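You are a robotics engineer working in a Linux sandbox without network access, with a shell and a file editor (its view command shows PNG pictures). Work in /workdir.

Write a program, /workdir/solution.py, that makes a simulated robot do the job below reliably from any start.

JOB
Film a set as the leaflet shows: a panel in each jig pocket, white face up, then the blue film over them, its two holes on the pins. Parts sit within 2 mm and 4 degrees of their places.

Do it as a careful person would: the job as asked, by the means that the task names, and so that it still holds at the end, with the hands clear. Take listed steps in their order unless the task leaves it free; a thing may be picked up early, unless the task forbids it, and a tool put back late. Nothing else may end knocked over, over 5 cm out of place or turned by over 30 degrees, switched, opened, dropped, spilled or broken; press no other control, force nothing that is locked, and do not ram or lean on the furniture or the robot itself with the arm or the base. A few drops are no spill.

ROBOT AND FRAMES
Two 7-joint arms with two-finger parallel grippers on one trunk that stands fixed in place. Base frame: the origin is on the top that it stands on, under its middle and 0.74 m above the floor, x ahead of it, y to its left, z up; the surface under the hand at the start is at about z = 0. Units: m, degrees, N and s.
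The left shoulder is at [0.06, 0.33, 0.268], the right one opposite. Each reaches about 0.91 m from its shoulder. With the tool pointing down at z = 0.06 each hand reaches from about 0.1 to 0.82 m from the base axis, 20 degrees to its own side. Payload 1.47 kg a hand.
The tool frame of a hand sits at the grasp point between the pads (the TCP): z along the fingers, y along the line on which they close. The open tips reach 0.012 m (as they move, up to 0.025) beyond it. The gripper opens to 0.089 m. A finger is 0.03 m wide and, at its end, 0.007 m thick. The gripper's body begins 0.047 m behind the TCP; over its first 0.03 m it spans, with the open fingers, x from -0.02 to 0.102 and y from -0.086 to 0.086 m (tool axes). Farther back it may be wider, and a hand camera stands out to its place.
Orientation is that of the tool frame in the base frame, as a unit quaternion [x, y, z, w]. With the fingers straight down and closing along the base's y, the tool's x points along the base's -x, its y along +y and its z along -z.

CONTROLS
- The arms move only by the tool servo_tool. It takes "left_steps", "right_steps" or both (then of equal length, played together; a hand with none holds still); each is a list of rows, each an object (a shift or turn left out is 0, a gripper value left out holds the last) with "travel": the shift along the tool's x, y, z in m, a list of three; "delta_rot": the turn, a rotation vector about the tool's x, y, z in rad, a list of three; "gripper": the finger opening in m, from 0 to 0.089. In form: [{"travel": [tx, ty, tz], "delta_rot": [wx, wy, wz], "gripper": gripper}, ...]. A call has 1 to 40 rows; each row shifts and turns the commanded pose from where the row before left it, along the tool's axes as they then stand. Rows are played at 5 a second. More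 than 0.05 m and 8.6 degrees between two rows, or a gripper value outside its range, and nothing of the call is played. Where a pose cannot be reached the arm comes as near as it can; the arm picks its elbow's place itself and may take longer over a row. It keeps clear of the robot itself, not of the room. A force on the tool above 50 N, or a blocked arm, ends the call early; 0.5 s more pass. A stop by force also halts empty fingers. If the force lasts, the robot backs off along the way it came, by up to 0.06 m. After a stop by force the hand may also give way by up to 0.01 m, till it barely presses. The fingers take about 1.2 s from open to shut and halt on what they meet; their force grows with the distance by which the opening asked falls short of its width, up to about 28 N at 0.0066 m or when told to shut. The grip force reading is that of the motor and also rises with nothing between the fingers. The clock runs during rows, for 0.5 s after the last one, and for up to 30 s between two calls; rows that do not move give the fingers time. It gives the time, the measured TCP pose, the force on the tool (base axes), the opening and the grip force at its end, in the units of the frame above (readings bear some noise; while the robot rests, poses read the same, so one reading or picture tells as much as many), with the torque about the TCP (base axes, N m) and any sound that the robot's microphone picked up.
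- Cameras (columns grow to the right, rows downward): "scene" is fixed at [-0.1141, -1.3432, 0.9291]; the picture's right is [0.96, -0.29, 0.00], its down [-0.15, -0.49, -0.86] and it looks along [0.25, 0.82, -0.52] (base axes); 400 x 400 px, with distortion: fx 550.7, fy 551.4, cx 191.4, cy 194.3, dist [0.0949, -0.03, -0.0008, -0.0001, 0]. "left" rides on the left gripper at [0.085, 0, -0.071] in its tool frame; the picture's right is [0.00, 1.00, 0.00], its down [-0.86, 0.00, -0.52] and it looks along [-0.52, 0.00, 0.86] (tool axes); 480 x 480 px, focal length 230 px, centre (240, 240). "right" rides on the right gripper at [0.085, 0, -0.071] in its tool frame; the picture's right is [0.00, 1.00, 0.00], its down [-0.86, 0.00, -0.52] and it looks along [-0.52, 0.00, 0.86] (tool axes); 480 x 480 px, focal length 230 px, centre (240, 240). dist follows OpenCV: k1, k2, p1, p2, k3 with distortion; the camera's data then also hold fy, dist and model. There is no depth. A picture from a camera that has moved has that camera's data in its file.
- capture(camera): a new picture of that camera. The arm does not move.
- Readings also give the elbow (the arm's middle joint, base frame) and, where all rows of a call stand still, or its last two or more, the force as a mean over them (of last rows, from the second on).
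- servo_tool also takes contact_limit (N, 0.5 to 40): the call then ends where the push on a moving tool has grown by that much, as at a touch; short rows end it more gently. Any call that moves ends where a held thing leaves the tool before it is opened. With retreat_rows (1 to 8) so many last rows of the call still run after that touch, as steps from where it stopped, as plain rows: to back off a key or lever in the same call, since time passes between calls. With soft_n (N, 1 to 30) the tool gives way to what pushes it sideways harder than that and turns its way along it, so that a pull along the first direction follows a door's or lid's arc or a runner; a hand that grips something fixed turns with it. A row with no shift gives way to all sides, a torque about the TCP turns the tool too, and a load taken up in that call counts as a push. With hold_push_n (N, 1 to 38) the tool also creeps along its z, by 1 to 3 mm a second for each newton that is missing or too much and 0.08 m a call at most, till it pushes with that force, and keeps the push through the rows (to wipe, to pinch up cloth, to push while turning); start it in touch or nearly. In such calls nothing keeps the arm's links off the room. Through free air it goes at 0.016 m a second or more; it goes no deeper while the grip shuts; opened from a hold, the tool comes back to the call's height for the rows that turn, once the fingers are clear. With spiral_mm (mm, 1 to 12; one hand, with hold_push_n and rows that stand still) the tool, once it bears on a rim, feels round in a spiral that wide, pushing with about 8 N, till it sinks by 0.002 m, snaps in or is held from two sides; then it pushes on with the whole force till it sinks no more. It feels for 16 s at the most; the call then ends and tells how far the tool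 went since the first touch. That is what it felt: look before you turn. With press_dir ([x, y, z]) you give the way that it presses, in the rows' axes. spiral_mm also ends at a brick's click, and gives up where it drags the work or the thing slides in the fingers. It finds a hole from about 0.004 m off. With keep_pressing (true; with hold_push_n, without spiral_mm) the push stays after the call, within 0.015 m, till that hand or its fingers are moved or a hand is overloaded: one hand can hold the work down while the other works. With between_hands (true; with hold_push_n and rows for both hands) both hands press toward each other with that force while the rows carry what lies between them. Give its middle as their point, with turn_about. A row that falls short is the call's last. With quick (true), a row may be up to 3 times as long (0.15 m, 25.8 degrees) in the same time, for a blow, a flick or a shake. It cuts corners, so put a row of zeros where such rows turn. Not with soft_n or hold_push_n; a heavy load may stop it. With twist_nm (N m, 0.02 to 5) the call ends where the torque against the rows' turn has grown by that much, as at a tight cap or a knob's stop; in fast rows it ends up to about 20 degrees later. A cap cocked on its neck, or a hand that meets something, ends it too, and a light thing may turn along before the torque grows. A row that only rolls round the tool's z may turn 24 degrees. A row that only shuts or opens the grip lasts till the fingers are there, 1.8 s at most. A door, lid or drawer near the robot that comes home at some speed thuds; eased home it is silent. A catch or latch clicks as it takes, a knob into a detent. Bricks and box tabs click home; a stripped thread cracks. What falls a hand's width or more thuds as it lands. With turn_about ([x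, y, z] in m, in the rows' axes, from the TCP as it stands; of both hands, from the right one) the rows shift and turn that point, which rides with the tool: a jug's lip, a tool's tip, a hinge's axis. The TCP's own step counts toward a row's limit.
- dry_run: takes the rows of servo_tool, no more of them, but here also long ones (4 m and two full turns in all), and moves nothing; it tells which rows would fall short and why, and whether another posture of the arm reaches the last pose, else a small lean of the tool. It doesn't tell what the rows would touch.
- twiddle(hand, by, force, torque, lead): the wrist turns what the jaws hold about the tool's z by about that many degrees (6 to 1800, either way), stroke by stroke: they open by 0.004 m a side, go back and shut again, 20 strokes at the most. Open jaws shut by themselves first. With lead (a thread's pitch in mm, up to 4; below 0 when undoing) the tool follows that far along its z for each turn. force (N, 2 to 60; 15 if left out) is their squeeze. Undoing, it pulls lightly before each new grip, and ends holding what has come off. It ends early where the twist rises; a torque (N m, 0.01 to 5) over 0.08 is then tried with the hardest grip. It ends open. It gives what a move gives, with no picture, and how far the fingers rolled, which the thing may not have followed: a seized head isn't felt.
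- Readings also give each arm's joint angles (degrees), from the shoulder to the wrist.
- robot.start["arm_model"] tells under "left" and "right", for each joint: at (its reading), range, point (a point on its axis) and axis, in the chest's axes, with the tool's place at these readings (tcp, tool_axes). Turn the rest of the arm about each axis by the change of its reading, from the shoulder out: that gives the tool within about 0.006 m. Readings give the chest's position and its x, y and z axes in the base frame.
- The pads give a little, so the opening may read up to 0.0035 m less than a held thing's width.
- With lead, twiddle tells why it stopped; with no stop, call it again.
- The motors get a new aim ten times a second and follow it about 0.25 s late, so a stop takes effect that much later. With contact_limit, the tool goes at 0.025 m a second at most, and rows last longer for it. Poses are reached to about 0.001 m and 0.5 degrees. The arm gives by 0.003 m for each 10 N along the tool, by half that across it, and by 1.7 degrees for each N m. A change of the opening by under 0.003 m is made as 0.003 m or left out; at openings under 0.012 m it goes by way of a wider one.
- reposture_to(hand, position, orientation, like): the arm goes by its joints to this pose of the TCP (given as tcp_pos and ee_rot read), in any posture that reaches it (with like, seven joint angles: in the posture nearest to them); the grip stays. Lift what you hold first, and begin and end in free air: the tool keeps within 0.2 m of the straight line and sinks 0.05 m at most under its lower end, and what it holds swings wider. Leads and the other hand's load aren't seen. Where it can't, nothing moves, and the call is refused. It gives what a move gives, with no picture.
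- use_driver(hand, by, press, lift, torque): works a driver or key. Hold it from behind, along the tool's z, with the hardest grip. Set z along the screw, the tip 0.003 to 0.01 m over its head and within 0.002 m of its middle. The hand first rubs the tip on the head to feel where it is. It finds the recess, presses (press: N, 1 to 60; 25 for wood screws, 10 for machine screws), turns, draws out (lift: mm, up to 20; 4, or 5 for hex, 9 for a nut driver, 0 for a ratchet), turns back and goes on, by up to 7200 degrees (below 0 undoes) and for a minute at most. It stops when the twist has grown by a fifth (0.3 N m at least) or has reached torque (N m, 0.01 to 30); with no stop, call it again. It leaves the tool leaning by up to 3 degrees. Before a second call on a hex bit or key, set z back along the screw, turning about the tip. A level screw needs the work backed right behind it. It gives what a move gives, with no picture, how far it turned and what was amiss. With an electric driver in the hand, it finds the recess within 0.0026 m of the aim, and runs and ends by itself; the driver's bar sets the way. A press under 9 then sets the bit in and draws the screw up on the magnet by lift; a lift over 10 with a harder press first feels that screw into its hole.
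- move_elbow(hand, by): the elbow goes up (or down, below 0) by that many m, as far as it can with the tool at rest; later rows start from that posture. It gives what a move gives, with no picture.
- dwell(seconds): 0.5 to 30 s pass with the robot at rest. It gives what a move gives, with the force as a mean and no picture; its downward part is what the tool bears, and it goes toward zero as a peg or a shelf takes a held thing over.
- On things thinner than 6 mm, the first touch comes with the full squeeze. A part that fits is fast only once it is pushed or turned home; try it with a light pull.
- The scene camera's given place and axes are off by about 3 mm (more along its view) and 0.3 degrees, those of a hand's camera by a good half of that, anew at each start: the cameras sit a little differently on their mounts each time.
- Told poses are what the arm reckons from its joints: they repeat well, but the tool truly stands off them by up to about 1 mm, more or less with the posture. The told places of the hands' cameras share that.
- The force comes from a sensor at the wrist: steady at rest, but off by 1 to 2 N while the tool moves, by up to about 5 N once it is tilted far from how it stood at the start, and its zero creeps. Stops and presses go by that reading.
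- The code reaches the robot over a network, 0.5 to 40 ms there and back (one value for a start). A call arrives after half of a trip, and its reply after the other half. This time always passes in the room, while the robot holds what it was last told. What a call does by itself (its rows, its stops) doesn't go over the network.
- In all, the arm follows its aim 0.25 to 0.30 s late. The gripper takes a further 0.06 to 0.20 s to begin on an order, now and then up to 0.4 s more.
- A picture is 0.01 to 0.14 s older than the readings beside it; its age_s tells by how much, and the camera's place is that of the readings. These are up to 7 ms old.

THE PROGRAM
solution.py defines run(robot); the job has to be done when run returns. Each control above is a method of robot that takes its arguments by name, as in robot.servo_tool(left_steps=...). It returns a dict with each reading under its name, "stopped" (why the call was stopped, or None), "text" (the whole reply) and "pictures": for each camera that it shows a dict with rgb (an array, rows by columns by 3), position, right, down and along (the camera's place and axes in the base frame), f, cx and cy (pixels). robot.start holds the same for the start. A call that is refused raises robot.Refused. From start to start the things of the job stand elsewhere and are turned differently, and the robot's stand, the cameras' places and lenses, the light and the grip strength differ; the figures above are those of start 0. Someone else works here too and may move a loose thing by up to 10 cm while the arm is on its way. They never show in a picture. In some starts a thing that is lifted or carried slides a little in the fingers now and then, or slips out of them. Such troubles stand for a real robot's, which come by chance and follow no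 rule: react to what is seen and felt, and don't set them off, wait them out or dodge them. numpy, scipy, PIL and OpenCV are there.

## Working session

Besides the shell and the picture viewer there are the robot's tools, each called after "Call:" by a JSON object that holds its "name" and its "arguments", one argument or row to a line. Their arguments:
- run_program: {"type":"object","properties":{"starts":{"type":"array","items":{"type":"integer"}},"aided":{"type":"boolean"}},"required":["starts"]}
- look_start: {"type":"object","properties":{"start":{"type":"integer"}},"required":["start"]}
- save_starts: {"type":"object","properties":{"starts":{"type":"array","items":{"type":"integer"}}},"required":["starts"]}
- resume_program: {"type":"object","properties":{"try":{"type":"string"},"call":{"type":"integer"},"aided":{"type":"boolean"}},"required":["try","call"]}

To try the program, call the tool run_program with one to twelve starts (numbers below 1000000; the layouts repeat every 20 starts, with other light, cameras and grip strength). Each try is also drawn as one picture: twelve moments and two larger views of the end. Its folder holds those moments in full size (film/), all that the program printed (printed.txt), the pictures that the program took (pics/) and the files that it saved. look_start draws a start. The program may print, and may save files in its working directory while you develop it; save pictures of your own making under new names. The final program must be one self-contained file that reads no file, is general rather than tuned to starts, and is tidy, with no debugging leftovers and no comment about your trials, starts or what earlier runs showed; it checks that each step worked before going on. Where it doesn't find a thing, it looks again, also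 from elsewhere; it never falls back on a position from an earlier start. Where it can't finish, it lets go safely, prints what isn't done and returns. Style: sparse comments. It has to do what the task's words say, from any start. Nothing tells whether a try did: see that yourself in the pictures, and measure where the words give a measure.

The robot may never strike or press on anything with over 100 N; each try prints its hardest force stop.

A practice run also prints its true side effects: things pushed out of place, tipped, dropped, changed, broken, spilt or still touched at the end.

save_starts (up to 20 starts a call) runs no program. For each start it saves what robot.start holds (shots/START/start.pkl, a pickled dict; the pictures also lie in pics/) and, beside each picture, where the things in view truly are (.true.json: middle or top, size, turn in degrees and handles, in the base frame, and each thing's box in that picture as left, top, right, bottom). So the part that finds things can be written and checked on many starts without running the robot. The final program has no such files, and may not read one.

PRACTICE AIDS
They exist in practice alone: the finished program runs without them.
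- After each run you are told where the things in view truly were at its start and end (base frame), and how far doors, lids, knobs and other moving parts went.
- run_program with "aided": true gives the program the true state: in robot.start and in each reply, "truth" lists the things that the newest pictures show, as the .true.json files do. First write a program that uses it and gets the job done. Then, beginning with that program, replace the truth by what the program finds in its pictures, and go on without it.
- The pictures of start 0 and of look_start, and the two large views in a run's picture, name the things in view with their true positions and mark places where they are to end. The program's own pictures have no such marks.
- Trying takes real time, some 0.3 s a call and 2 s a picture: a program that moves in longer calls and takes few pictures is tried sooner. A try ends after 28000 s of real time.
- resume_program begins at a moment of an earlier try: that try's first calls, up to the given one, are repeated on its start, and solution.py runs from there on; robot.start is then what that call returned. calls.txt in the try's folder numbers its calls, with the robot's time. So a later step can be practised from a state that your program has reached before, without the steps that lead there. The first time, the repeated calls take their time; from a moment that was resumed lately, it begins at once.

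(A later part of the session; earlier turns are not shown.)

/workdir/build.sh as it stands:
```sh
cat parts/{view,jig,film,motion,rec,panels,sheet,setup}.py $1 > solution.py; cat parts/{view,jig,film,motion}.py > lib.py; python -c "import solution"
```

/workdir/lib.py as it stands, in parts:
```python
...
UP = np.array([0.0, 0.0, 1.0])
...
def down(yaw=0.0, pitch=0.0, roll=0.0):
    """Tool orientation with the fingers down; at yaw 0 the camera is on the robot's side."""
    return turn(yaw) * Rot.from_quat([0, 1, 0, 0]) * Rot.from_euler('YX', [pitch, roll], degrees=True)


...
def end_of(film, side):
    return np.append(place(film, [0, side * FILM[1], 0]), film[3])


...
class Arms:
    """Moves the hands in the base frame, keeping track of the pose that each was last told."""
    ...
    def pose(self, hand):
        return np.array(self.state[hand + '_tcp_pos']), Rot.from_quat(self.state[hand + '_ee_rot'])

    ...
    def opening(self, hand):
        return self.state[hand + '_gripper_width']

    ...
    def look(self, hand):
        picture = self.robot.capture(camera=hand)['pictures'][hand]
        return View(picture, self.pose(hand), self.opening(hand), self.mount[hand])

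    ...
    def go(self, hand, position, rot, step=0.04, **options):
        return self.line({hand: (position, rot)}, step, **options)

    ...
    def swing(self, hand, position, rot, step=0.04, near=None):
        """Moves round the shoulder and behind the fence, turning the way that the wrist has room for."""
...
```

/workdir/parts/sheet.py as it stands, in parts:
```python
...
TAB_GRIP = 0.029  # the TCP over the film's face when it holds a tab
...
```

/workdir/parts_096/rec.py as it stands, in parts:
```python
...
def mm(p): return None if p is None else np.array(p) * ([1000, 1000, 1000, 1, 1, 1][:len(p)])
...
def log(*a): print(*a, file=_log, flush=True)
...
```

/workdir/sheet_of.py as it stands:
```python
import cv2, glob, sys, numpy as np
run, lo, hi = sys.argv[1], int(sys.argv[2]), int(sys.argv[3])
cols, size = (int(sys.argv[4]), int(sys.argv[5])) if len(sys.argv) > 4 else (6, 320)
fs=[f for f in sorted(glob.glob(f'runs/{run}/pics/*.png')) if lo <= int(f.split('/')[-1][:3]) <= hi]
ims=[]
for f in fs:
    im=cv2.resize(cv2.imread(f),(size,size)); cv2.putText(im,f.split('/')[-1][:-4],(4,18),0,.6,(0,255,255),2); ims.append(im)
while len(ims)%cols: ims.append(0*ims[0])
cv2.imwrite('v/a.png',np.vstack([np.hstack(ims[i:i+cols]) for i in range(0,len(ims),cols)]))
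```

Call:
{"name": "resume_program", "arguments": {
  "try": "097_start99",
  "call": 132,
  "aided": true
}}

```text
start 99: the program ran to its end; ended at 288 s after 76 calls; force stops 0; side effects: none; picture: runs/098_start99/film.png
truly, at the start (base frame, m): framed light panel middle [0.328, 0.243, 0.014], turned -88.0 degrees; framed light panel middle [0.317, 0.149, 0.014], turned -90.0 degrees; framed light panel middle [0.249, 0.252, 0.014], turned -92.0 degrees; framed light panel middle [0.261, 0.154, 0.014], turned -93.0 degrees; framed light panel middle [0.186, 0.246, 0.014], turned -93.0 degrees; framed light panel middle [0.176, 0.148, 0.014], turned -82.0 degrees; blue tabbed film middle [-0.013, -0.539, 0.013], turned -34.0 degrees; filming leaflet middle [0.488, -0.019, 0.133], turned -86.0 degrees
truly, at the end (base frame, m): framed light panel middle [0.194, -0.116, 0.014], turned -90.0 degrees; framed light panel middle [0.305, -0.023, 0.014], turned -90.0 degrees; framed light panel middle [0.25, -0.117, 0.014], turned -90.0 degrees; framed light panel middle [0.306, -0.117, 0.014], turned -90.0 degrees; framed light panel middle [0.194, -0.024, 0.014], turned -90.0 degrees; framed light panel middle [0.25, -0.024, 0.014], turned -90.0 degrees; blue tabbed film middle [0.265, 0.136, 0.036], turned -100.0 degrees; filming leaflet middle [0.488, -0.019, 0.133], turned -86.0 degrees
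```

```bash
cd /workdir && grep -av -E "\[view\]|    peel" runs/$(ls runs | tail -1)/log.txt | cut -c1-150; sed -n 143,200p runs/097_start99/calls.txt | awk '{printf "%s:%s ", $1, $2}'
```

```text
film 0.88 [ -13. -539.    5.   54.] [ -12.66 -539.8     4.65   55.76]
  plans [(7.1, -1, 0, [270.0, 180.0, 10.0, -12.0])]
  end right [  74.65 -598.19    3.14   55.5 ] [  74.42 -598.52    4.81   55.5 ] False
  end right [  74.48 -597.91    2.68   55.6 ] [  74.45 -598.      1.89   55.6 ] True
  pull [  74. -598.   32.] [-1.3 -1.9 -5.9] 0.0008 True
  pull [  74. -597.   35.] [  0.3  -0.6 -13.8] 0.0016 True
  pull [  72. -596.   38.] [ -2.8   1.1 -14.9] 0.0027 True
  pull [  71. -596.   41.] [ -1.7   2.  -15.4] 0.0036 True
  pull [  72. -596.   48.] [ 1.7  4.2 -6.8] 0.0012 True
  pull [  70. -595.   53.] [ 0.8  3.1 -7.7] 0.0012 True
  pull [  68. -594.   57.] [-0.3 -0.5 -7.9] 0.0016 True
  pull [  67. -593.   61.] [-0.7 -2.  -7.6] 0.002 True
  pull [  64. -592.   65.] [ 0.3 -0.1 -7.9] 0.0027 True
  pull [  63. -590.   68.] [ 0.5  1.3 -8.6] 0.0032 True
  pull [  60. -588.   72.] [ 1.1  2.8 -9.9] 0.004 True
  pull [  58. -587.   75.] [ -1.8   1.4 -11.8] 0.0048 True
  pull [  55. -585.   78.] [ -2.2   1.  -12.9] 0.0056 True
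  pull [  54. -586.   92.] [ 3.   5.2 -0.4] 0.0008 True
  pull [  52. -584.   96.] [2.1 2.7 0. ] 0.0008 True
  pull [  48. -580.  106.] [ 0.2 -0.2 -0.1] 0.0008 True
  pull [  41. -575.  112.] [-5.8 -1.9 -6.1] 0.0012 True
  pull [  38. -573.  115.] [-3.7  1.2 -6.8] 0.0012 True
  pull [  34. -571.  119.] [-3.5  1.8 -8.2] 0.002 True
  pull [  31. -569.  122.] [-3.3  1.9 -8.2] 0.0024 True
  pull [  28. -568.  125.] [-3.5  2.1 -9.7] 0.0032 True
  pull [  26. -567.  134.] [ 1.7  2.7 -0.3] 0.0008 True
  pull [  22. -564.  145.] [ 1.5  2.2 -0.3] 0.0008 True
  pull [  17. -560.  153.] [-0.8  1.9 -3.2] 0.0012 True
  pull [  11. -556.  161.] [-1.4  4.1 -8.1] 0.0024 True
  pull [   8. -556.  168.] [-0.3 -0.8  0. ] 0.0008 True
  pull [   3. -553.  175.] [ 0.1 -0.2 -1. ] 0.0008 True
  pull [  -2. -550.  185.] [-0.1 -0.3 -0.6] 0.0008 True
  pull [  -7. -548.  195.] [ 0.  -0.3 -0.3] 0.0008 True
  pull [ -12. -545.  205.] [ 0.2 -0.3 -0.3] 0.0008 True
  pull [ -17. -542.  214.] [-0.1  0.  -0.3] 0.0008 True
  pull [ -20. -541.  219.] [ 0.   0.1 -0.3] 0.0008 True
  play [ -20. -542.  220.] 56 [ 0.   0.  -0.3] True
     [[-49.0, -519.0, 110.0, 212.0, 160.0, 26.0]]
  play [280. 215. 220.] -12 [ 0.1 -0.3 -0.4] True
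     [[290.0, 243.0, 103.0, 212.0, 160.0, 26.0]]
  play [278. 216. 219.] -12 [-0.1 -0.1 -0.3] True
     [[288.0, 244.0, 102.0, 212.0, 160.0, 26.0]]
  play [256. 109. 109.] -12 [0. 0. 0.] True
     [[275.0, 171.0, 46.0, 212.0, 160.0, 26.0]]
  pull [255. 106. 103.] [ 0.1  0.  -0.1] 0.0008 True
  pull [255. 103.  97.] [-0.3 -0.4 -0.2] 0.0008 True
  pull [254. 100.  91.] [-0.1 -0.1 -0.2] 0.0008 True
  pull [253.  97.  85.] [-0.2 -0.1 -0.3] 0.0008 True
  pull [254.  94.  80.] [ 0.1  0.  -0.3] 0.0008 True
  pull [252.  91.  73.] [-0.2 -0.1 -0.1] 0.0008 True
  pull [252.  88.  67.] [-0.1  0.   0.1] 0.0008 True
  pull [251.  86.  62.] [-0.2  0.  -0.2] 0.0008 True
  pull [251.  84.  56.] [-0.2 -0.8  1.6] 0.0012 True
  pull [251.  81.  50.] [ 0.3 -2.   2.5] 0.0016 True
  laid 0.0016 [ 0.3 -2.   2.5] [ 2.34  4.78 39.9 ]
film 0.61 [254.3 143.8   5.  -90. ] None
film 0.64 [258.3 143.8   5.  -90. ] [253.52 144.62 -58.53  79.22]
143:212.2 144:213.1 145:215.8 146:216.6 147:218.1 148:218.9 149:219.7 150:220.4 151:221.2 152:221.9 153:222.7 154:223.4 155:224.2 156:224.9 157:225.7 158:226.5 159:227.2 160:228.0 161:228.7 162:229.5 163:230.4 164:231.1 165:231.9 166:232.7 167:233.4 168:234.2 169:234.9 170:235.7 171:236.4 172:237.2 173:237.9 174:238.7 175:239.4 176:240.2 177:241.0 178:241.7 179:250.3 180:258.9 181:260.7 182:261.4 183:264.6 184:265.4 185:266.1 186:266.9 187:267.6 188:268.4 189:269.1 190:269.9 191:270.6 192:271.4 193:272.1 194:274.4 195:275.5 196:276.5 197:281.4 198:282.3 199:285.0 200:285.0 
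```

```bash
cd /workdir && cat runs/098_start99/calls.txt | sed -n 175,192p | tr '\n' ';'; cat > job_k9.py <<'EOF'


def run(robot):
    arms = Arms(robot)
    log(mm(arms.pose('right')[0]), arms.opening('right'))
    jig = np.array([0.2503, -0.0702, 0, 0])
    goal, side, yaw = np.array([0.27, 0.18, 0.01, -12]), -1, -12
    arms.swing('left', np.array([0.40, 0.40, 0.2]), down(90 + 35, 0))
    a, b = arms.aim['right'][0], end_of(goal, 0.68 * side)[:3] + UP * (TAB_GRIP + 0.07)
    arms.look('left'); arms.look('right')
    for t in np.linspace(0, 1, 6)[1:]:
        arms.go('right', a + t * (b - a), down(yaw), 0.012)
        arms.look('left'); arms.look('right')
EOF
sed -i 's/np.array(\[0.40, 0.40, 0.2\]), down(90 + 35, 0)/np.array([0.27, 0.42, 0.16]), down(60, 0)/' job_k9.py; bash build.sh job_k9.py
```

```text
175 239.4 s servo_tool;176 240.2 s servo_tool;177 241.0 s servo_tool;178 241.7 s servo_tool;179 242.5 s servo_tool;180 243.2 s servo_tool;181 243.3 s capture;182 251.8 s servo_tool;183 260.6 s servo_tool;184 262.5 s servo_tool;185 262.6 s capture;186 263.3 s servo_tool;187 263.3 s capture;188 266.5 s servo_tool;189 266.5 s capture;190 267.3 s servo_tool;191 268.0 s servo_tool;192 268.8 s servo_tool;
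```

```bash
cd /workdir && sed -i "/arms.swing('left'/d" job_k9.py && bash build.sh job_k9.py
```

```text
(no output)
```

Call:
{"name": "resume_program", "arguments": {
  "try": "098_start99",
  "call": 186
}}

```text
start 99: the program ran to its end; ended at 269 s after 17 calls; force stops 0; side effects: fs film is still touched; picture: runs/099_start99/film.png
truly, at the start (base frame, m): framed light panel middle [0.328, 0.243, 0.014], turned -88.0 degrees; framed light panel middle [0.317, 0.149, 0.014], turned -90.0 degrees; framed light panel middle [0.249, 0.252, 0.014], turned -92.0 degrees; framed light panel middle [0.261, 0.154, 0.014], turned -93.0 degrees; framed light panel middle [0.186, 0.246, 0.014], turned -93.0 degrees; framed light panel middle [0.176, 0.148, 0.014], turned -82.0 degrees; blue tabbed film middle [-0.013, -0.539, 0.013], turned -34.0 degrees; filming leaflet middle [0.488, -0.019, 0.133], turned -86.0 degrees
truly, at the end (base frame, m): framed light panel middle [0.306, -0.023, 0.014], turned -90.0 degrees; framed light panel middle [0.25, -0.117, 0.014], turned -90.0 degrees; framed light panel middle [0.306, -0.117, 0.014], turned -90.0 degrees; framed light panel middle [0.194, -0.024, 0.014], turned -90.0 degrees; framed light panel middle [0.25, -0.024, 0.014], turned -90.0 degrees; blue tabbed film middle [0.278, 0.173, 0.047], turned -103.0 degrees; filming leaflet middle [0.488, -0.019, 0.133], turned -86.0 degrees
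```

```bash
cd /workdir && python sheet_of.py $(ls runs | tail -1) 190 400 4 480
```

```text
(no output)
```

View /workdir/v/a.png

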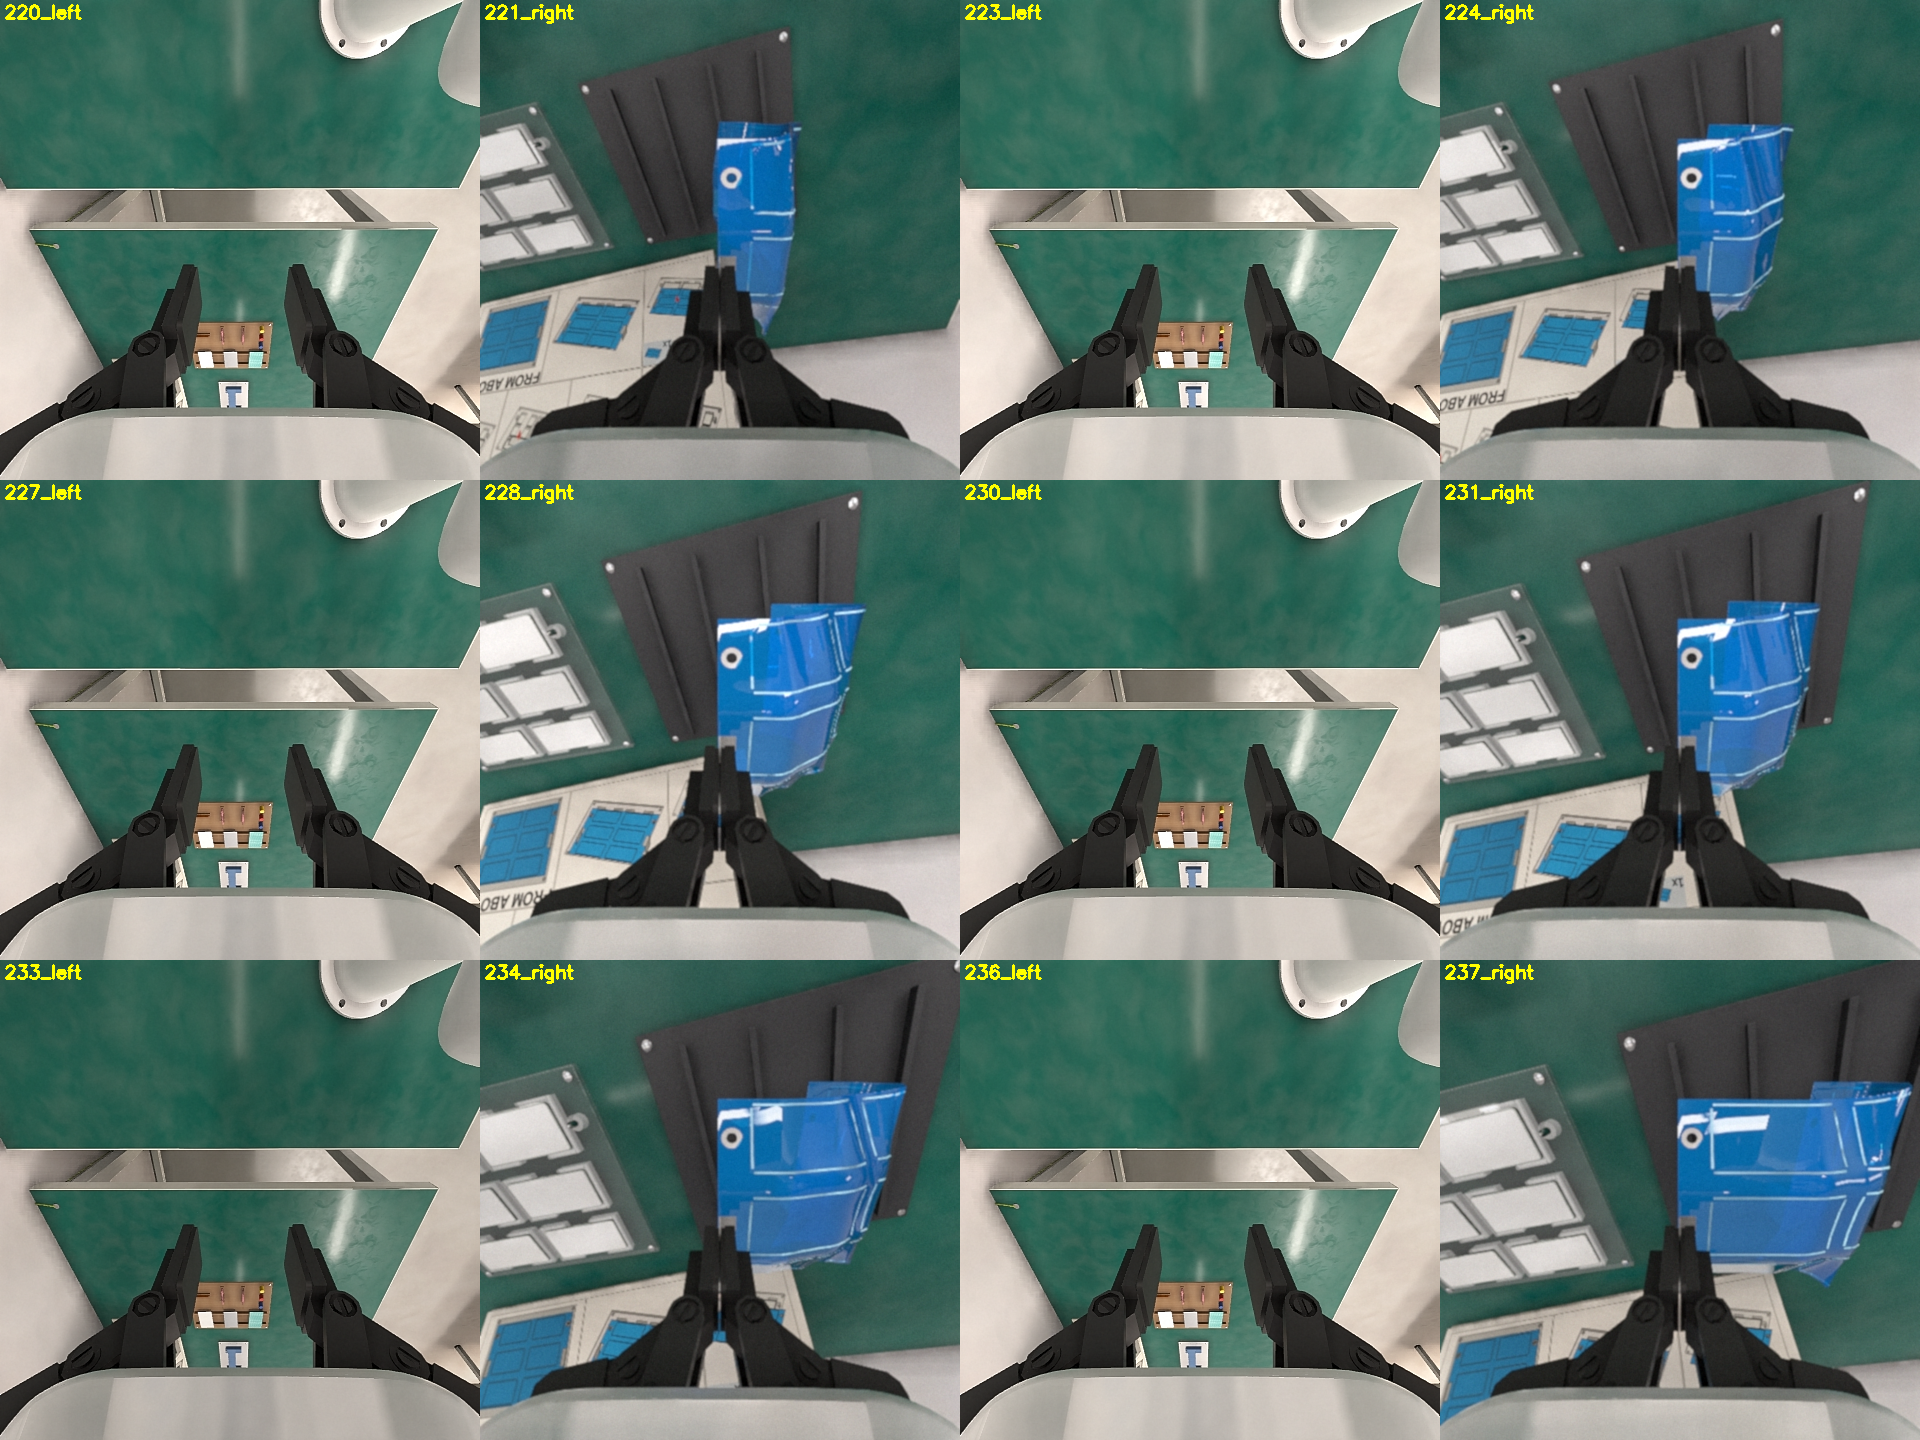

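```bash
cd /workdir && cat > job_k9.py <<'EOF'


def run(robot):
    arms = Arms(robot)
    arms.fence = 0.6
    goal, side, yaw = np.array([0.27, 0.18, 0.01, -12]), -1, -12
    arms.swing('left', np.array([0.47, 0.40, 0.2]), down(200, 0))
    arms.go('left', np.array([0.47, 0.33, 0.09]), down(200, 35))
    a, b = arms.aim['right'][0], end_of(goal, 0.68 * side)[:3] + UP * (TAB_GRIP + 0.07)
    arms.look('left')
    for t in np.linspace(0, 1, 8)[1:]:
        arms.go('right', a + t * (b - a), down(yaw), 0.012)
        arms.look('left')
EOF
bash build.sh job_k9.py
```

```text
(no output)
```

Call:
{"name": "resume_program", "arguments": {
  "try": "098_start99",
  "call": 186
}}

```text
start 99: the program ran to its end; ended at 276 s after 17 calls; force stops 0; side effects: fs film is still touched; picture: runs/100_start99/film.png
truly, at the start (base frame, m): framed light panel middle [0.328, 0.243, 0.014], turned -88.0 degrees; framed light panel middle [0.317, 0.149, 0.014], turned -90.0 degrees; framed light panel middle [0.249, 0.252, 0.014], turned -92.0 degrees; framed light panel middle [0.261, 0.154, 0.014], turned -93.0 degrees; framed light panel middle [0.186, 0.246, 0.014], turned -93.0 degrees; framed light panel middle [0.176, 0.148, 0.014], turned -82.0 degrees; blue tabbed film middle [-0.013, -0.539, 0.013], turned -34.0 degrees; filming leaflet middle [0.488, -0.019, 0.133], turned -86.0 degrees
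truly, at the end (base frame, m): framed light panel middle [0.306, -0.023, 0.014], turned -90.0 degrees; framed light panel middle [0.25, -0.117, 0.014], turned -90.0 degrees; framed light panel middle [0.306, -0.117, 0.014], turned -90.0 degrees; framed light panel middle [0.194, -0.024, 0.014], turned -90.0 degrees; framed light panel middle [0.25, -0.024, 0.014], turned -90.0 degrees; blue tabbed film middle [0.277, 0.171, 0.046], turned -103.0 degrees; filming leaflet middle [0.488, -0.019, 0.133], turned -86.0 degrees
  [short] left [470. 330.  90.] 5.7 1.6 (row 5: the arm would meet the other arm; short by 0.006 m and 1.0 degrees) [-152.8, 5.0, 146.7, 152.6, -96.7, 10.1, 107.1]
```

```bash
cd /workdir && python sheet_of.py $(ls runs | tail -1) 190 400 4 480
```

```text
(no output)
```

View /workdir/v/a.png

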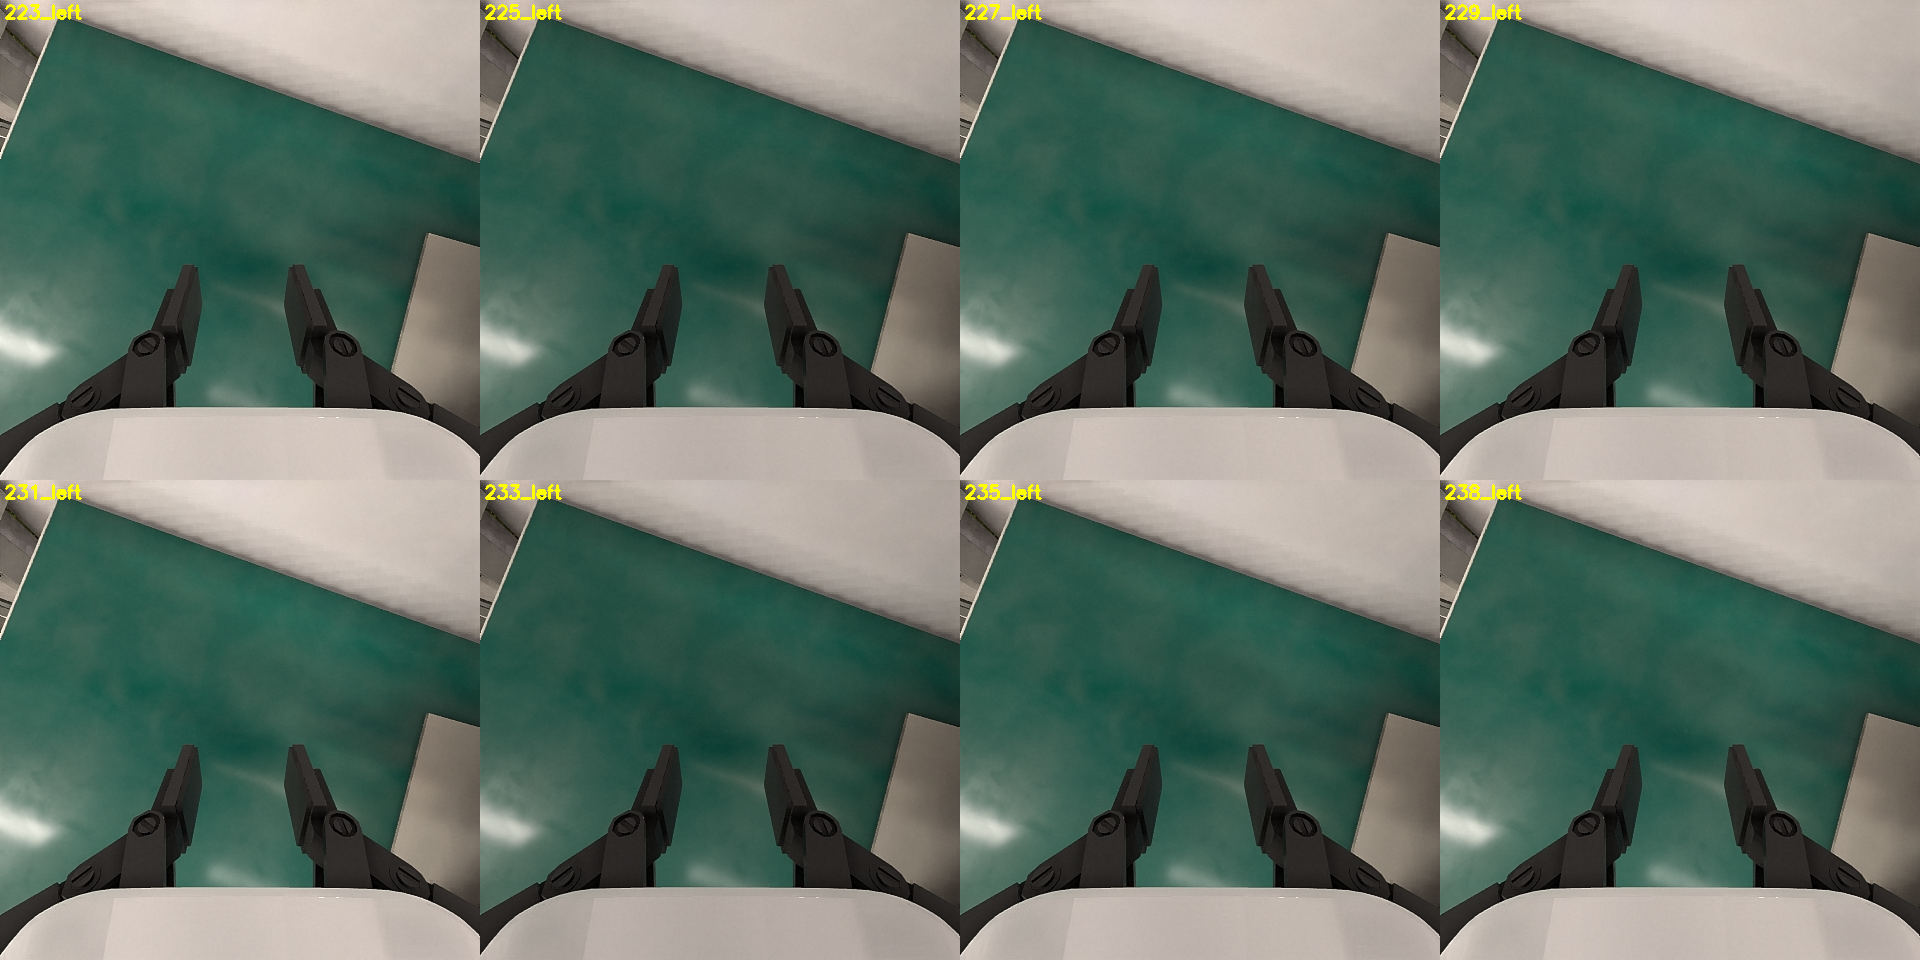

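```bash
cd /workdir && cat parts/sheet.py
```

```text
SURVEY = (('right', (0.42, -0.42), -90), ('right', (0.1, -0.56), -180), ('right', (0.25, -0.2), -45),
          ('right', (0.55, -0.5), -60), ('left', (0.3, 0.1), 45), ('left', (0.3, 0.4), 90))
TAB_GRIP = 0.029  # the TCP over the film's face when it holds a tab
SPAN = 0.2105  # from TCP to TCP with the film taut
PIN_TIP = 0.0236
NUDGES = 0.0012 * np.array([[-1, 0, 0], [1, 0, 0], [0, 1, 0], [0, -1, 0]])  # for a ring that hangs on its pin's tip
FLAT = 0.013  # with its tabs' feet this low the film lies on the panels
LOW = 0.08  # at this height the drooping sides of the spread film clear the pins
HIGH = 0.2  # and at this height it clears them even if it hangs from one tab
CARRY = 0.19  # no higher over the table: the further it falls, the harder it sticks
SIDE_BY_SIDE = 0.27  # the tray lies so far to the jig's left, the board so far to its right


def at_height(pose, z):
    return np.array([pose[0], pose[1], z, pose[3]])


def both_tabs(film, span):
    return {hand: (place(film, [0, side * span / 2, TAB_GRIP]), down(film[3])) for hand, side in SIDE.items()}


class Film:
    """Both hands' work: the film, held by its tabs, onto the pins."""

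    def __init__(self, arms, jig):
        self.arms, self.jig = arms, jig
        self.pose = None
        self.tried, self.idle = [], None

    def locate(self):
        """Finds the film, looking first where it was last known."""
        arms, views = self.arms, []
        plan, again = list(SURVEY), 2
        if self.pose is not None:
            plan[:0] = self.viewpoints(self.pose)
        while plan:
            hand, spot, yaw = plan.pop(0)
            self.free_the_way(hand)
            views = views[-2:] + [arms.look_down(hand, spot, 0.42, yaw, 15)]
            score, rough = spot_film(views, spot, 0.32)
            self.pose = read_film(views, rough) if score > 0.55 else None
            log('film', round(score, 2), mm(rough), mm(self.pose))
            if self.pose is not None:
                return
            if score > 0.45 and again:
                plan[:0], again = self.viewpoints(rough), again - 1
        raise Unfinished('the film was not found lying flat')

    def viewpoints(self, film):
        hand = 'left' if film[1] > 0 else 'right'
        return [(hand, film[:2], polar(hand, film)[1] + SIDE[hand] * yaw) for yaw in (60, 120)]

    def free_the_way(self, hand):
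        self.arms.rise(hand, CLEAR)
        self.arms.park(OTHER[hand])

    def strain_of_both(self, film):
        return excess((abs(wrap(film[3] - self.jig[3])) - 25) / 5) + sum(
            self.arms.strain(hand, end_of(film, side)[:3], down(film[3]), -150) for hand, side in SIDE.items())

    def covers_jig(self, film, margin=0.0):
        points = place(film, box_corners(np.linspace(-FILM[0], FILM[0], 9), np.linspace(-FILM[1], FILM[1], 9), [0]))
        return (np.abs(points[:, :2] - self.jig[:2]) < np.add((0.095, 0.12), margin)).all(axis=1).any()

    def resting_place(self, hand, side, flip, sides, for_both):
        """The best pose beside the jig for laying the film down with that hold on it, and its cost."""
        options = []
        for beside, dx, dy, yaw in itertools.product(sides, (-0.09, -0.06, -0.03, 0, 0.02), (-0.035, -0.02, 0),
                                                     (-24, -12, 0, 12, 24)):
            goal = self.jig + [dx, beside * (SIDE_BY_SIDE + dy), 0.01, yaw]
            if self.covers_jig(goal, 0.008):
                continue
            start, end = end_of(goal, -0.4 * side)[:3], end_of(goal, side)[:3]
            near = wrist(hand, end, goal[3] + flip)
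            laying = sum(self.arms.strain(hand, point, down(goal[3] + flip), near) for point in (start + UP * 0.2, end))
            uneven = abs(dx) * 10 + abs(dy) * 10 + abs(yaw) / 30 + 4.5 * (beside > 0)
            options.append((laying + uneven + for_both * self.strain_of_both(goal), goal))
        return min(options, key=lambda option: option[0])

    def plan_move(self, sides, for_both):
        """The easiest tab, way of holding it and resting place."""
        options = []
        for side, flip in itertools.product((1, -1), (0, 180)):
            tab = end_of(self.pose, side)[:3]
            cost, goal = self.resting_place('right', side, flip, sides, for_both)
            cost += 10 * sum(np.linalg.norm((tab - other)[:2]) < 0.02 for other in self.tried)
            options.append((cost + self.arms.strain('right', tab, down(self.pose[3] + flip)), side, flip, goal))
        log('  plans', [(round(float(o[0]), 1), o[1], o[2], mm(o[3]).round().tolist()) for o in sorted(options, key=lambda option: option[0])[:1]])
        return min(options, key=lambda option: option[0])[1:]

    def reach_tab(self, hand, side, flip=0, near=None):
        """Brings the open fingers round a tab without pressing the film, which would stick. Gives its foot, or None."""
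        arms, foot, views = self.arms, end_of(self.pose, side), []
        rot = down(foot[3] + flip)
        arms.grip({hand: 0.04})
        arms.swing(hand, within_reach(hand, np.append(foot[:2], max(arms.aim[hand][0][2], 0.15)), rot), rot, near=near)
        above = foot[:3] + UP * 0.14
        lean = min((15, 0), key=lambda pitch: arms.strain(hand, above, down(foot[3] + flip, pitch)) - pitch / 10)
        for height, pitch in ((0.14, lean), (0.07, lean - 15), (0.11, lean + 5), (0.08, lean - 22)):
            rot = down(foot[3] + flip, pitch)
            arms.go(hand, within_reach(hand, place(foot, [0, -side * 0.004, height]), rot), rot)
            views.append(arms.look(hand))
            foot, sure = fit_flap(views, foot, side)
            rim = fit_end(views, foot, side)
            foot[3] = foot[3] if rim is None else rim[3]
            log('  end', hand, mm(rim), mm(foot), sure)
            if sure:
                break
        else:
            return None
        rot = down(foot[3] + flip)
        arms.go(hand, foot[:3] + UP * 0.06, rot)
        if not arms.reached(hand, foot[:3] + UP * 0.06):
            return None
        if not arms.go(hand, foot[:3] + UP * TAB_GRIP, rot, 0.003, contact_limit=3.0):
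            foot[2] = arms.pose(hand)[0][2] - tip_reach(0.04)
            both('  touched', mm(foot))
        arms.settle({hand: (foot[:3] + UP * TAB_GRIP, rot)}, 0.001, 2)
        return foot

    def holds(self, hand):
        return 0.0003 < self.arms.opening(hand) < 0.01

    def let_go(self, *hands):
        arms = self.arms
        arms.grip({hand: 0.022 for hand in hands})
        arms.line({hand: (arms.aim[hand][0] + UP * 0.045, arms.aim[hand][1]) for hand in hands}, 0.015)

    def follow(self, ways, height, floor):
        """Raises or lowers the held tabs to a height. Each drifts along its way and yields to the film's pull."""
        arms = self.arms
        for _ in range(80):
            shifts = {}
            for hand, way in ways.items():
                force, z = arms.force(hand) - self.idle[hand], arms.pose(hand)[0][2] - TAB_GRIP
                if np.linalg.norm(force) > 35 or not self.holds(hand):
                    return False
                most = 0.004 if z - floor < 0.015 or np.linalg.norm(force) > 4 else 0.01
                step = np.clip(height - z, -min(most, 0.006) * (force[2] < 2.5), most)
                shifts[hand] = step * (UP + way * np.clip((z - floor) / 0.03, 0, 1)) + force * [0.0003, 0.0003, 0]
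            if np.linalg.norm(force) > 4: log('    peel', [(round(1000 * arms.pose(h)[0][2]), (arms.force(h) - self.idle[h]).round().tolist()) for h in ways])
            if all(np.abs(shift).max() < 0.0012 for shift in shifts.values()):
                return True
            if not arms.pull(shifts):
                return False
        return False

    def pinch(self, *hands):
        self.idle = {hand: self.arms.force(hand) for hand in SIDE}
        self.arms.grip({hand: 0.0 for hand in hands})
        return all(self.holds(hand) for hand in hands)

    def move(self, side, flip, goal):
        """Takes the film by one tab with the right hand and lays it beside the jig."""
        self.free_the_way('right')
        self.tried.append(end_of(self.pose, side)[:3])
        if self.reach_tab('right', side, flip) is not None and self.pinch('right'):
            if self.hang('right', turn(self.pose[3]).apply([0, -side * 0.11, 0])):
                self.roll_down('right', side, flip, goal)
        self.let_go('right')

    def hang(self, hand, inward):
        """Peels the film off from its held end and draws it back behind the fence."""
        arms = self.arms
        position, rot = arms.aim[hand]
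        top = position + inward
        radius = polar(hand, top)[0]
        top[:2] += (top[:2] - SHOULDER[hand]) * (np.clip(radius, 0.23, 0.64) / radius - 1)
        floor = position[2] - TAB_GRIP
        if floor < CARRY and not self.follow({hand: (top - position) / CARRY}, CARRY, floor):
            return False
        position = arms.aim[hand][0]
        return arms.go(hand, np.array([min(position[0], arms.fence), *position[1:]]), rot, 0.02)

    def roll_down(self, hand, side, flip, goal):
        """Lays the hanging film from its free end on, drawing it straight."""
        arms, yaw = self.arms, goal[3] + flip
        start, end = end_of(goal, -0.35 * side)[:3], end_of(goal, side)[:3]
        if self.holds(hand):
            arms.swing(hand, np.append(start[:2], arms.aim[hand][0][2]), down(yaw), 0.02, wrist(hand, end, yaw))
        if self.holds(hand):
            arms.go(hand, np.append(start[:2], CARRY + TAB_GRIP), down(yaw), 0.015)
            self.idle[hand] = arms.force(hand)
            arms.go(hand, end_of(goal, 0.68 * side)[:3] + UP * (TAB_GRIP + 0.07), down(yaw), 0.012)
        laid = self.follow({hand: turn(goal[3]).apply([0, -side * 0.5, 0])}, end[2] + 0.004, end[2] - 0.005)
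        self.pose = goal if laid else np.append(arms.pose(hand)[0][:2], goal[2:])
        log('  laid', arms.opening(hand), arms.force(hand), mm(arms.pose(hand)[0] - end))

    def lift(self):
        """Peels the film off with a tab in each hand and brings it, a little slack, over the jig."""
        arms, ends = self.arms, {}
        for hand in SIDE:
            arms.park(hand)
        for hand, side in SIDE.items():
            ends[hand] = self.reach_tab(hand, side, near=-150)
            if ends[hand] is None:
                return self.let_go(*ends)
        if not self.pinch(*SIDE):
            return self.let_go(*SIDE)
        start = (ends['left'] + ends['right']) / 2
        inward = {hand: turn(start[3]).apply([0, -side * 0.2, 0]) for hand, side in SIDE.items()}
        freed = self.follow(inward, LOW, start[2])
        if not self.keeps_hold():
            return False
        if not freed:
            return self.let_go(*SIDE)
        route = [(at_height(start, LOW), 0.005)]
        if not self.nearly_on():
            tops = [at_height(start + share * (self.jig - start), HIGH) for share in (0, 0.15, 0.3, 0.45)]
            top = min(tops, key=lambda top: self.strain_of_both(top) + 20 * np.linalg.norm((top - start)[:2]))
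            route += [(top, 0.02), (at_height(self.jig, HIGH), 0.02)]
        for pose, step in route + [(at_height(self.jig, LOW), 0.02)]:
            arms.line(both_tabs(pose, SPAN - 0.005), step)
            log('  lift', mm(pose).round(), [(arms.opening(hand), arms.force(hand)) for hand in SIDE])
            if not self.keeps_hold():
                return False
        return True

    def keeps_hold(self):
        """True if both tabs are still held; else lays the film aside with the hand that has it."""
        arms, held = self.arms, [hand for hand in SIDE if self.holds(hand)]
        if len(held) == 2:
            return True
        self.let_go(*[hand for hand in SIDE if hand not in held])
        for hand in held:
            side, tab = SIDE[hand], arms.pose(hand)[0]
            if tab[2] < CARRY and np.linalg.norm(tab[:2] - end_of(self.jig, side)[:2]) < 0.03:
                self.peel_off_panel(hand)
            arms.park(OTHER[hand])
            if self.hang(hand, np.array([0, -side * 0.11, 0])):
                self.roll_down(hand, side, 0, self.resting_place(hand, side, 0, (1, -1), True)[1])
            self.let_go(hand)
        return False

    def tip_over(self, hand, y, z):
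        """The pose of shut fingers whose tips are over the middle panel on that hand's side."""
        side = SIDE[hand]
        return place(self.jig, [0, side * y, POCKETS[0, 2] + z + tip_reach(0)]), down(self.jig[3] - side * 90)

    def dropped_edge(self, hand):
        """How far from the jig's middle the end lies that this hand has lost."""
        arms = self.arms
        arms.grip({hand: 0.0})
        arms.go(hand, self.tip_over(hand, 0.17, 0.08)[0], arms.aim[hand][1])
        arms.swing(hand, *self.tip_over(hand, 0.14, 0.05))
        view = arms.look(hand)
        ys = np.arange(0.115, -0.01, -0.001)
        lines = box_corners((-0.036, -0.028, 0.03, 0.038), SIDE[hand] * ys, [POCKETS[0, 2]])
        lines = place(self.jig, lines).reshape(4, -1, 3)
        return ys[(view.sample(view.blue, lines).mean(axis=0) > 0.4).argmax()]

    def bare_panel(self, hand, edge):
        """Takes a dropped end again and slides it inwards, level, until the panel under it shows."""
        arms, side, other = self.arms, SIDE[hand], OTHER[hand]
        inward = turn(self.jig[3]).apply([0, -side, 0])
        arms.go(hand, *self.tip_over(hand, 0.17, 0.1))
        arms.shift(other, -0.003 * (inward + UP))  # taut, the film would tip the panel out of its pocket
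        self.pose = np.append(place(self.jig, [0, side * (edge - FILM[1]), POCKETS[0, 2]]), self.jig[3])
        if self.reach_tab(hand, side, near=-150) is not None and self.pinch(hand):
            start, far = arms.pose(hand)[0], arms.aim[other][0]
            base = place(self.jig, [0, 0, POCKETS[0, 2] + TAB_GRIP])
            arms.shift(hand, -UP * 0.003)
            for _ in range(50):
                slid = max((arms.pose(hand)[0] - start) @ inward, 0)
                log('  slide', round(slid * 1000, 1), arms.force(hand), arms.force(other), mm(arms.pose(other)[0]))
                length = np.linalg.norm(far - base) + 0.65 * slid
                height = base[2] + np.sqrt(length ** 2 - np.linalg.norm((far - base)[:2]) ** 2)
                arms.go(other, np.append(far[:2], height), arms.aim[other][1])
                force = arms.force(hand) - self.idle[hand]
                if edge - slid < 0.06 or np.linalg.norm(force) > 32:
                    break
                arms.pull({hand: inward * 0.002 + UP * 0.0002 * (force[2] - 11)})
        self.let_go(hand)

    def peel_off_panel(self, hand):
        """A dropped end sticks to the panel under it: the free hand holds that down while the other lifts the film."""
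        arms, free = self.arms, OTHER[hand]
        edge = self.dropped_edge(free)
        both('  film edge', edge, 'held at', mm(arms.pose(hand)[0]))
        if edge > 0.063:
            self.bare_panel(free, edge)
            edge = self.dropped_edge(free)
        y = max(edge + 0.0165, 0.075)
        for out, z, step in ((0.015, 0.04, 0.04), (0.015, 0.004, 0.01), (0, 0.003, 0.005), (0, -0.007, 0.003)):
            arms.go(free, *self.tip_over(free, y + out, z), step)
        log('  press', mm(arms.pose(free)[0] - self.tip_over(free, y, 0)[0]), arms.force(free))
        top = place(self.jig, [0, SIDE[hand] * 0.06, HIGH + TAB_GRIP])
        arms.go(hand, top, arms.aim[hand][1], 0.005, contact_limit=25)
        log('  peeled', mm(arms.pose(hand)[0]), arms.force(hand), arms.force(free))
        arms.go(free, *self.tip_over(free, y, 0.01), 0.005)
        arms.go(free, *self.tip_over(free, 0.17, 0.08))

    def see_ring(self, hand, droop):
        """The ring beside a held tab, or None. Its size gives its height only roughly, so the pin's tip bounds that."""
        view = self.arms.look(hand)
        for sag in (droop, 0.0, 0.02):
            from_tab = HOLE * [1, SIDE[hand], 1] - [0, SIDE[hand] * FILM[1], TAB_GRIP + sag]
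            ring = fit_ring(view, view.tcp + turn(heading(view.rot)).apply(from_tab))
            if ring is not None:
                highest = max(view.tcp[2] - TAB_GRIP - 0.012, PIN_TIP)
                return np.append(view.on_plane(view.project(ring), min(ring[2], highest))[:2], ring[2])
        return None

    def ring_error(self, view, pin):
        """How far a ring that lies on the panels is from its pin; infinite if it isn't made out."""
        pin = np.append(pin[:2], 0.0155)
        ring = fit_ring(view, pin)
        both('  ring', None if ring is None else (mm(ring - pin), mm(view.on_plane(view.project(ring), pin[2]) - pin)))
        return np.inf if ring is None else np.linalg.norm(view.on_plane(view.project(ring), pin[2]) - pin)

    def lay(self, pins):
        """Lowers the film step by step, steering each ring onto its pin, and lets go. True if it then lies on both."""
        arms = self.arms
        goals = both_tabs(at_height(self.jig, 0.06), SPAN)
        idle = {hand: arms.force(hand) for hand in SIDE}
        droop, threaded, landed = dict.fromkeys(SIDE, 0.015), dict.fromkeys(SIDE, False), {}
        aims, nudges = dict(pins), {hand: itertools.cycle(NUDGES) for hand in SIDE}
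        for _ in range(36):
            arms.settle(goals, 0.0004, 3)
            for hand in [hand for hand in goals if not self.holds(hand)]:
                if self.ring_error(arms.look(hand), pins[hand]) > 0.0028:
                    return self.keeps_hold()
                self.let_go(hand)  # this end has dropped onto its pin; the other hand carries on
                threaded[hand] = landed[hand] = True
                del goals[hand]
            heights = {hand: goals[hand][0][2] - TAB_GRIP for hand in goals}
            for hand, height in heights.items():
                force, shift, sink = arms.force(hand) - idle[hand], np.zeros(3), 0.002
                borne = force[2] > 2.2
                landed[hand] = borne or height < FLAT + 0.0005
                ring = self.see_ring(hand, droop[hand])
                if ring is not None:
                    threaded[hand] = ring[2] < PIN_TIP - 0.0015 and np.linalg.norm((ring - pins[hand])[:2]) < 0.0028
                hanging = not threaded[hand] and (borne or (ring is not None and height < PIN_TIP - 0.005))
                if hanging:
                    aim = pins[hand] + next(nudges[hand])
                    shift, aims[hand] = aim - aims[hand], aim
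                if ring is not None:
                    most = 0.0025 if ring[2] < PIN_TIP + 0.005 else 0.015
                    off = np.clip(ring - aims[hand], -most, most) * [1, 1, 0]
                    shift, droop[hand] = -off * (0.5 if threaded[hand] else 1), height - ring[2]
                    gap = min(ring[2], height - 0.01) - PIN_TIP
                    sink = max(gap - 0.006, 0.003 if np.linalg.norm(off) < 0.0018 else 0.001)
                if hanging:
                    sink = min(height - PIN_TIP - 0.005, 0)
                elif landed[hand] or (height < PIN_TIP and threaded[hand] and not threaded[OTHER[hand]]):
                    sink = 0
                allowed = np.array([2 if threaded[hand] else 4, 2, 2])
                shift += 0.0003 * (force - np.clip(force, -allowed, allowed))
                height = max(height - sink, heights.get(OTHER[hand], FLAT) - 0.014, FLAT)
                goals[hand] = np.append((arms.pose(hand)[0] + shift)[:2], height + TAB_GRIP), goals[hand][1]
                log('  lay', _, hand, round(heights[hand] * 1000, 1), None if ring is None else (mm(ring - pins[hand] * [1, 1, 0]).round(1), 0), force.round(1), 'T' * bool(threaded[hand]), 'L' * bool(landed[hand]), 'H' * bool(hanging))
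            if all(threaded.values()) and all(landed.values()):
                break
        self.let_go(*SIDE)
        self.pose = at_height(self.jig, POCKETS[0, 2])
        return self.on_pins(all(threaded.values()))

    def on_pins(self, threaded):
        """True if the film covers the jig with both rings down; a ring that isn't made out counts as last seen."""
        self.arms.park('right')
        self.arms.rise('left', 0.1)
        errors = np.full(2, np.inf)
        for offset, yaw in (((-0.01, 0), 0), ((-0.04, 0), 20), ((-0.03, 0.02), 45), ((-0.03, -0.03), 30)):
            view = self.arms.look_down('left', self.jig[:2] + offset, 0.17, yaw, 10)
            if mosaic([view], Grid(self.pose, FILM, 0.004), lambda view: view.blue)[0].mean() < 0.35:
                return False
            pins = place(self.jig, HOLE * [[1, 1, 1], [1, -1, 1]])
            errors = np.minimum(errors, [self.ring_error(view, pin) for pin in pins])
            log('  check', errors * 1000)
            if (errors < 0.0022).all():
                return True
        return all(error < 0.0022 if np.isfinite(error) else threaded for error in errors)

    def nearly_on(self):
        return np.linalg.norm((self.pose - self.jig)[:2]) < 0.015 and abs(wrap(self.pose[3] - self.jig[3])) < 8

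    def make_ready(self, panels_in):
        """Gets the film off the jig and, if there is room, to where both hands can take it. True if it was moved."""
        for moves in range(5):
            self.locate()
            if panels_in and self.nearly_on():
                return moves > 0
            on_jig = self.covers_jig(self.pose)
            log('  strain', self.strain_of_both(self.pose), on_jig)
            if self.strain_of_both(self.pose) < (8 if self.tried else 6) and not on_jig:
                return moves > 0
            plan = self.plan_move((1, -1), True)
            if not panels_in and plan[2][1] > self.jig[1]:
                if not on_jig:
                    return moves > 0
                plan = self.plan_move((-1,), False)
            self.move(*plan)
        raise Unfinished('the film could not be laid out beside the jig')
```

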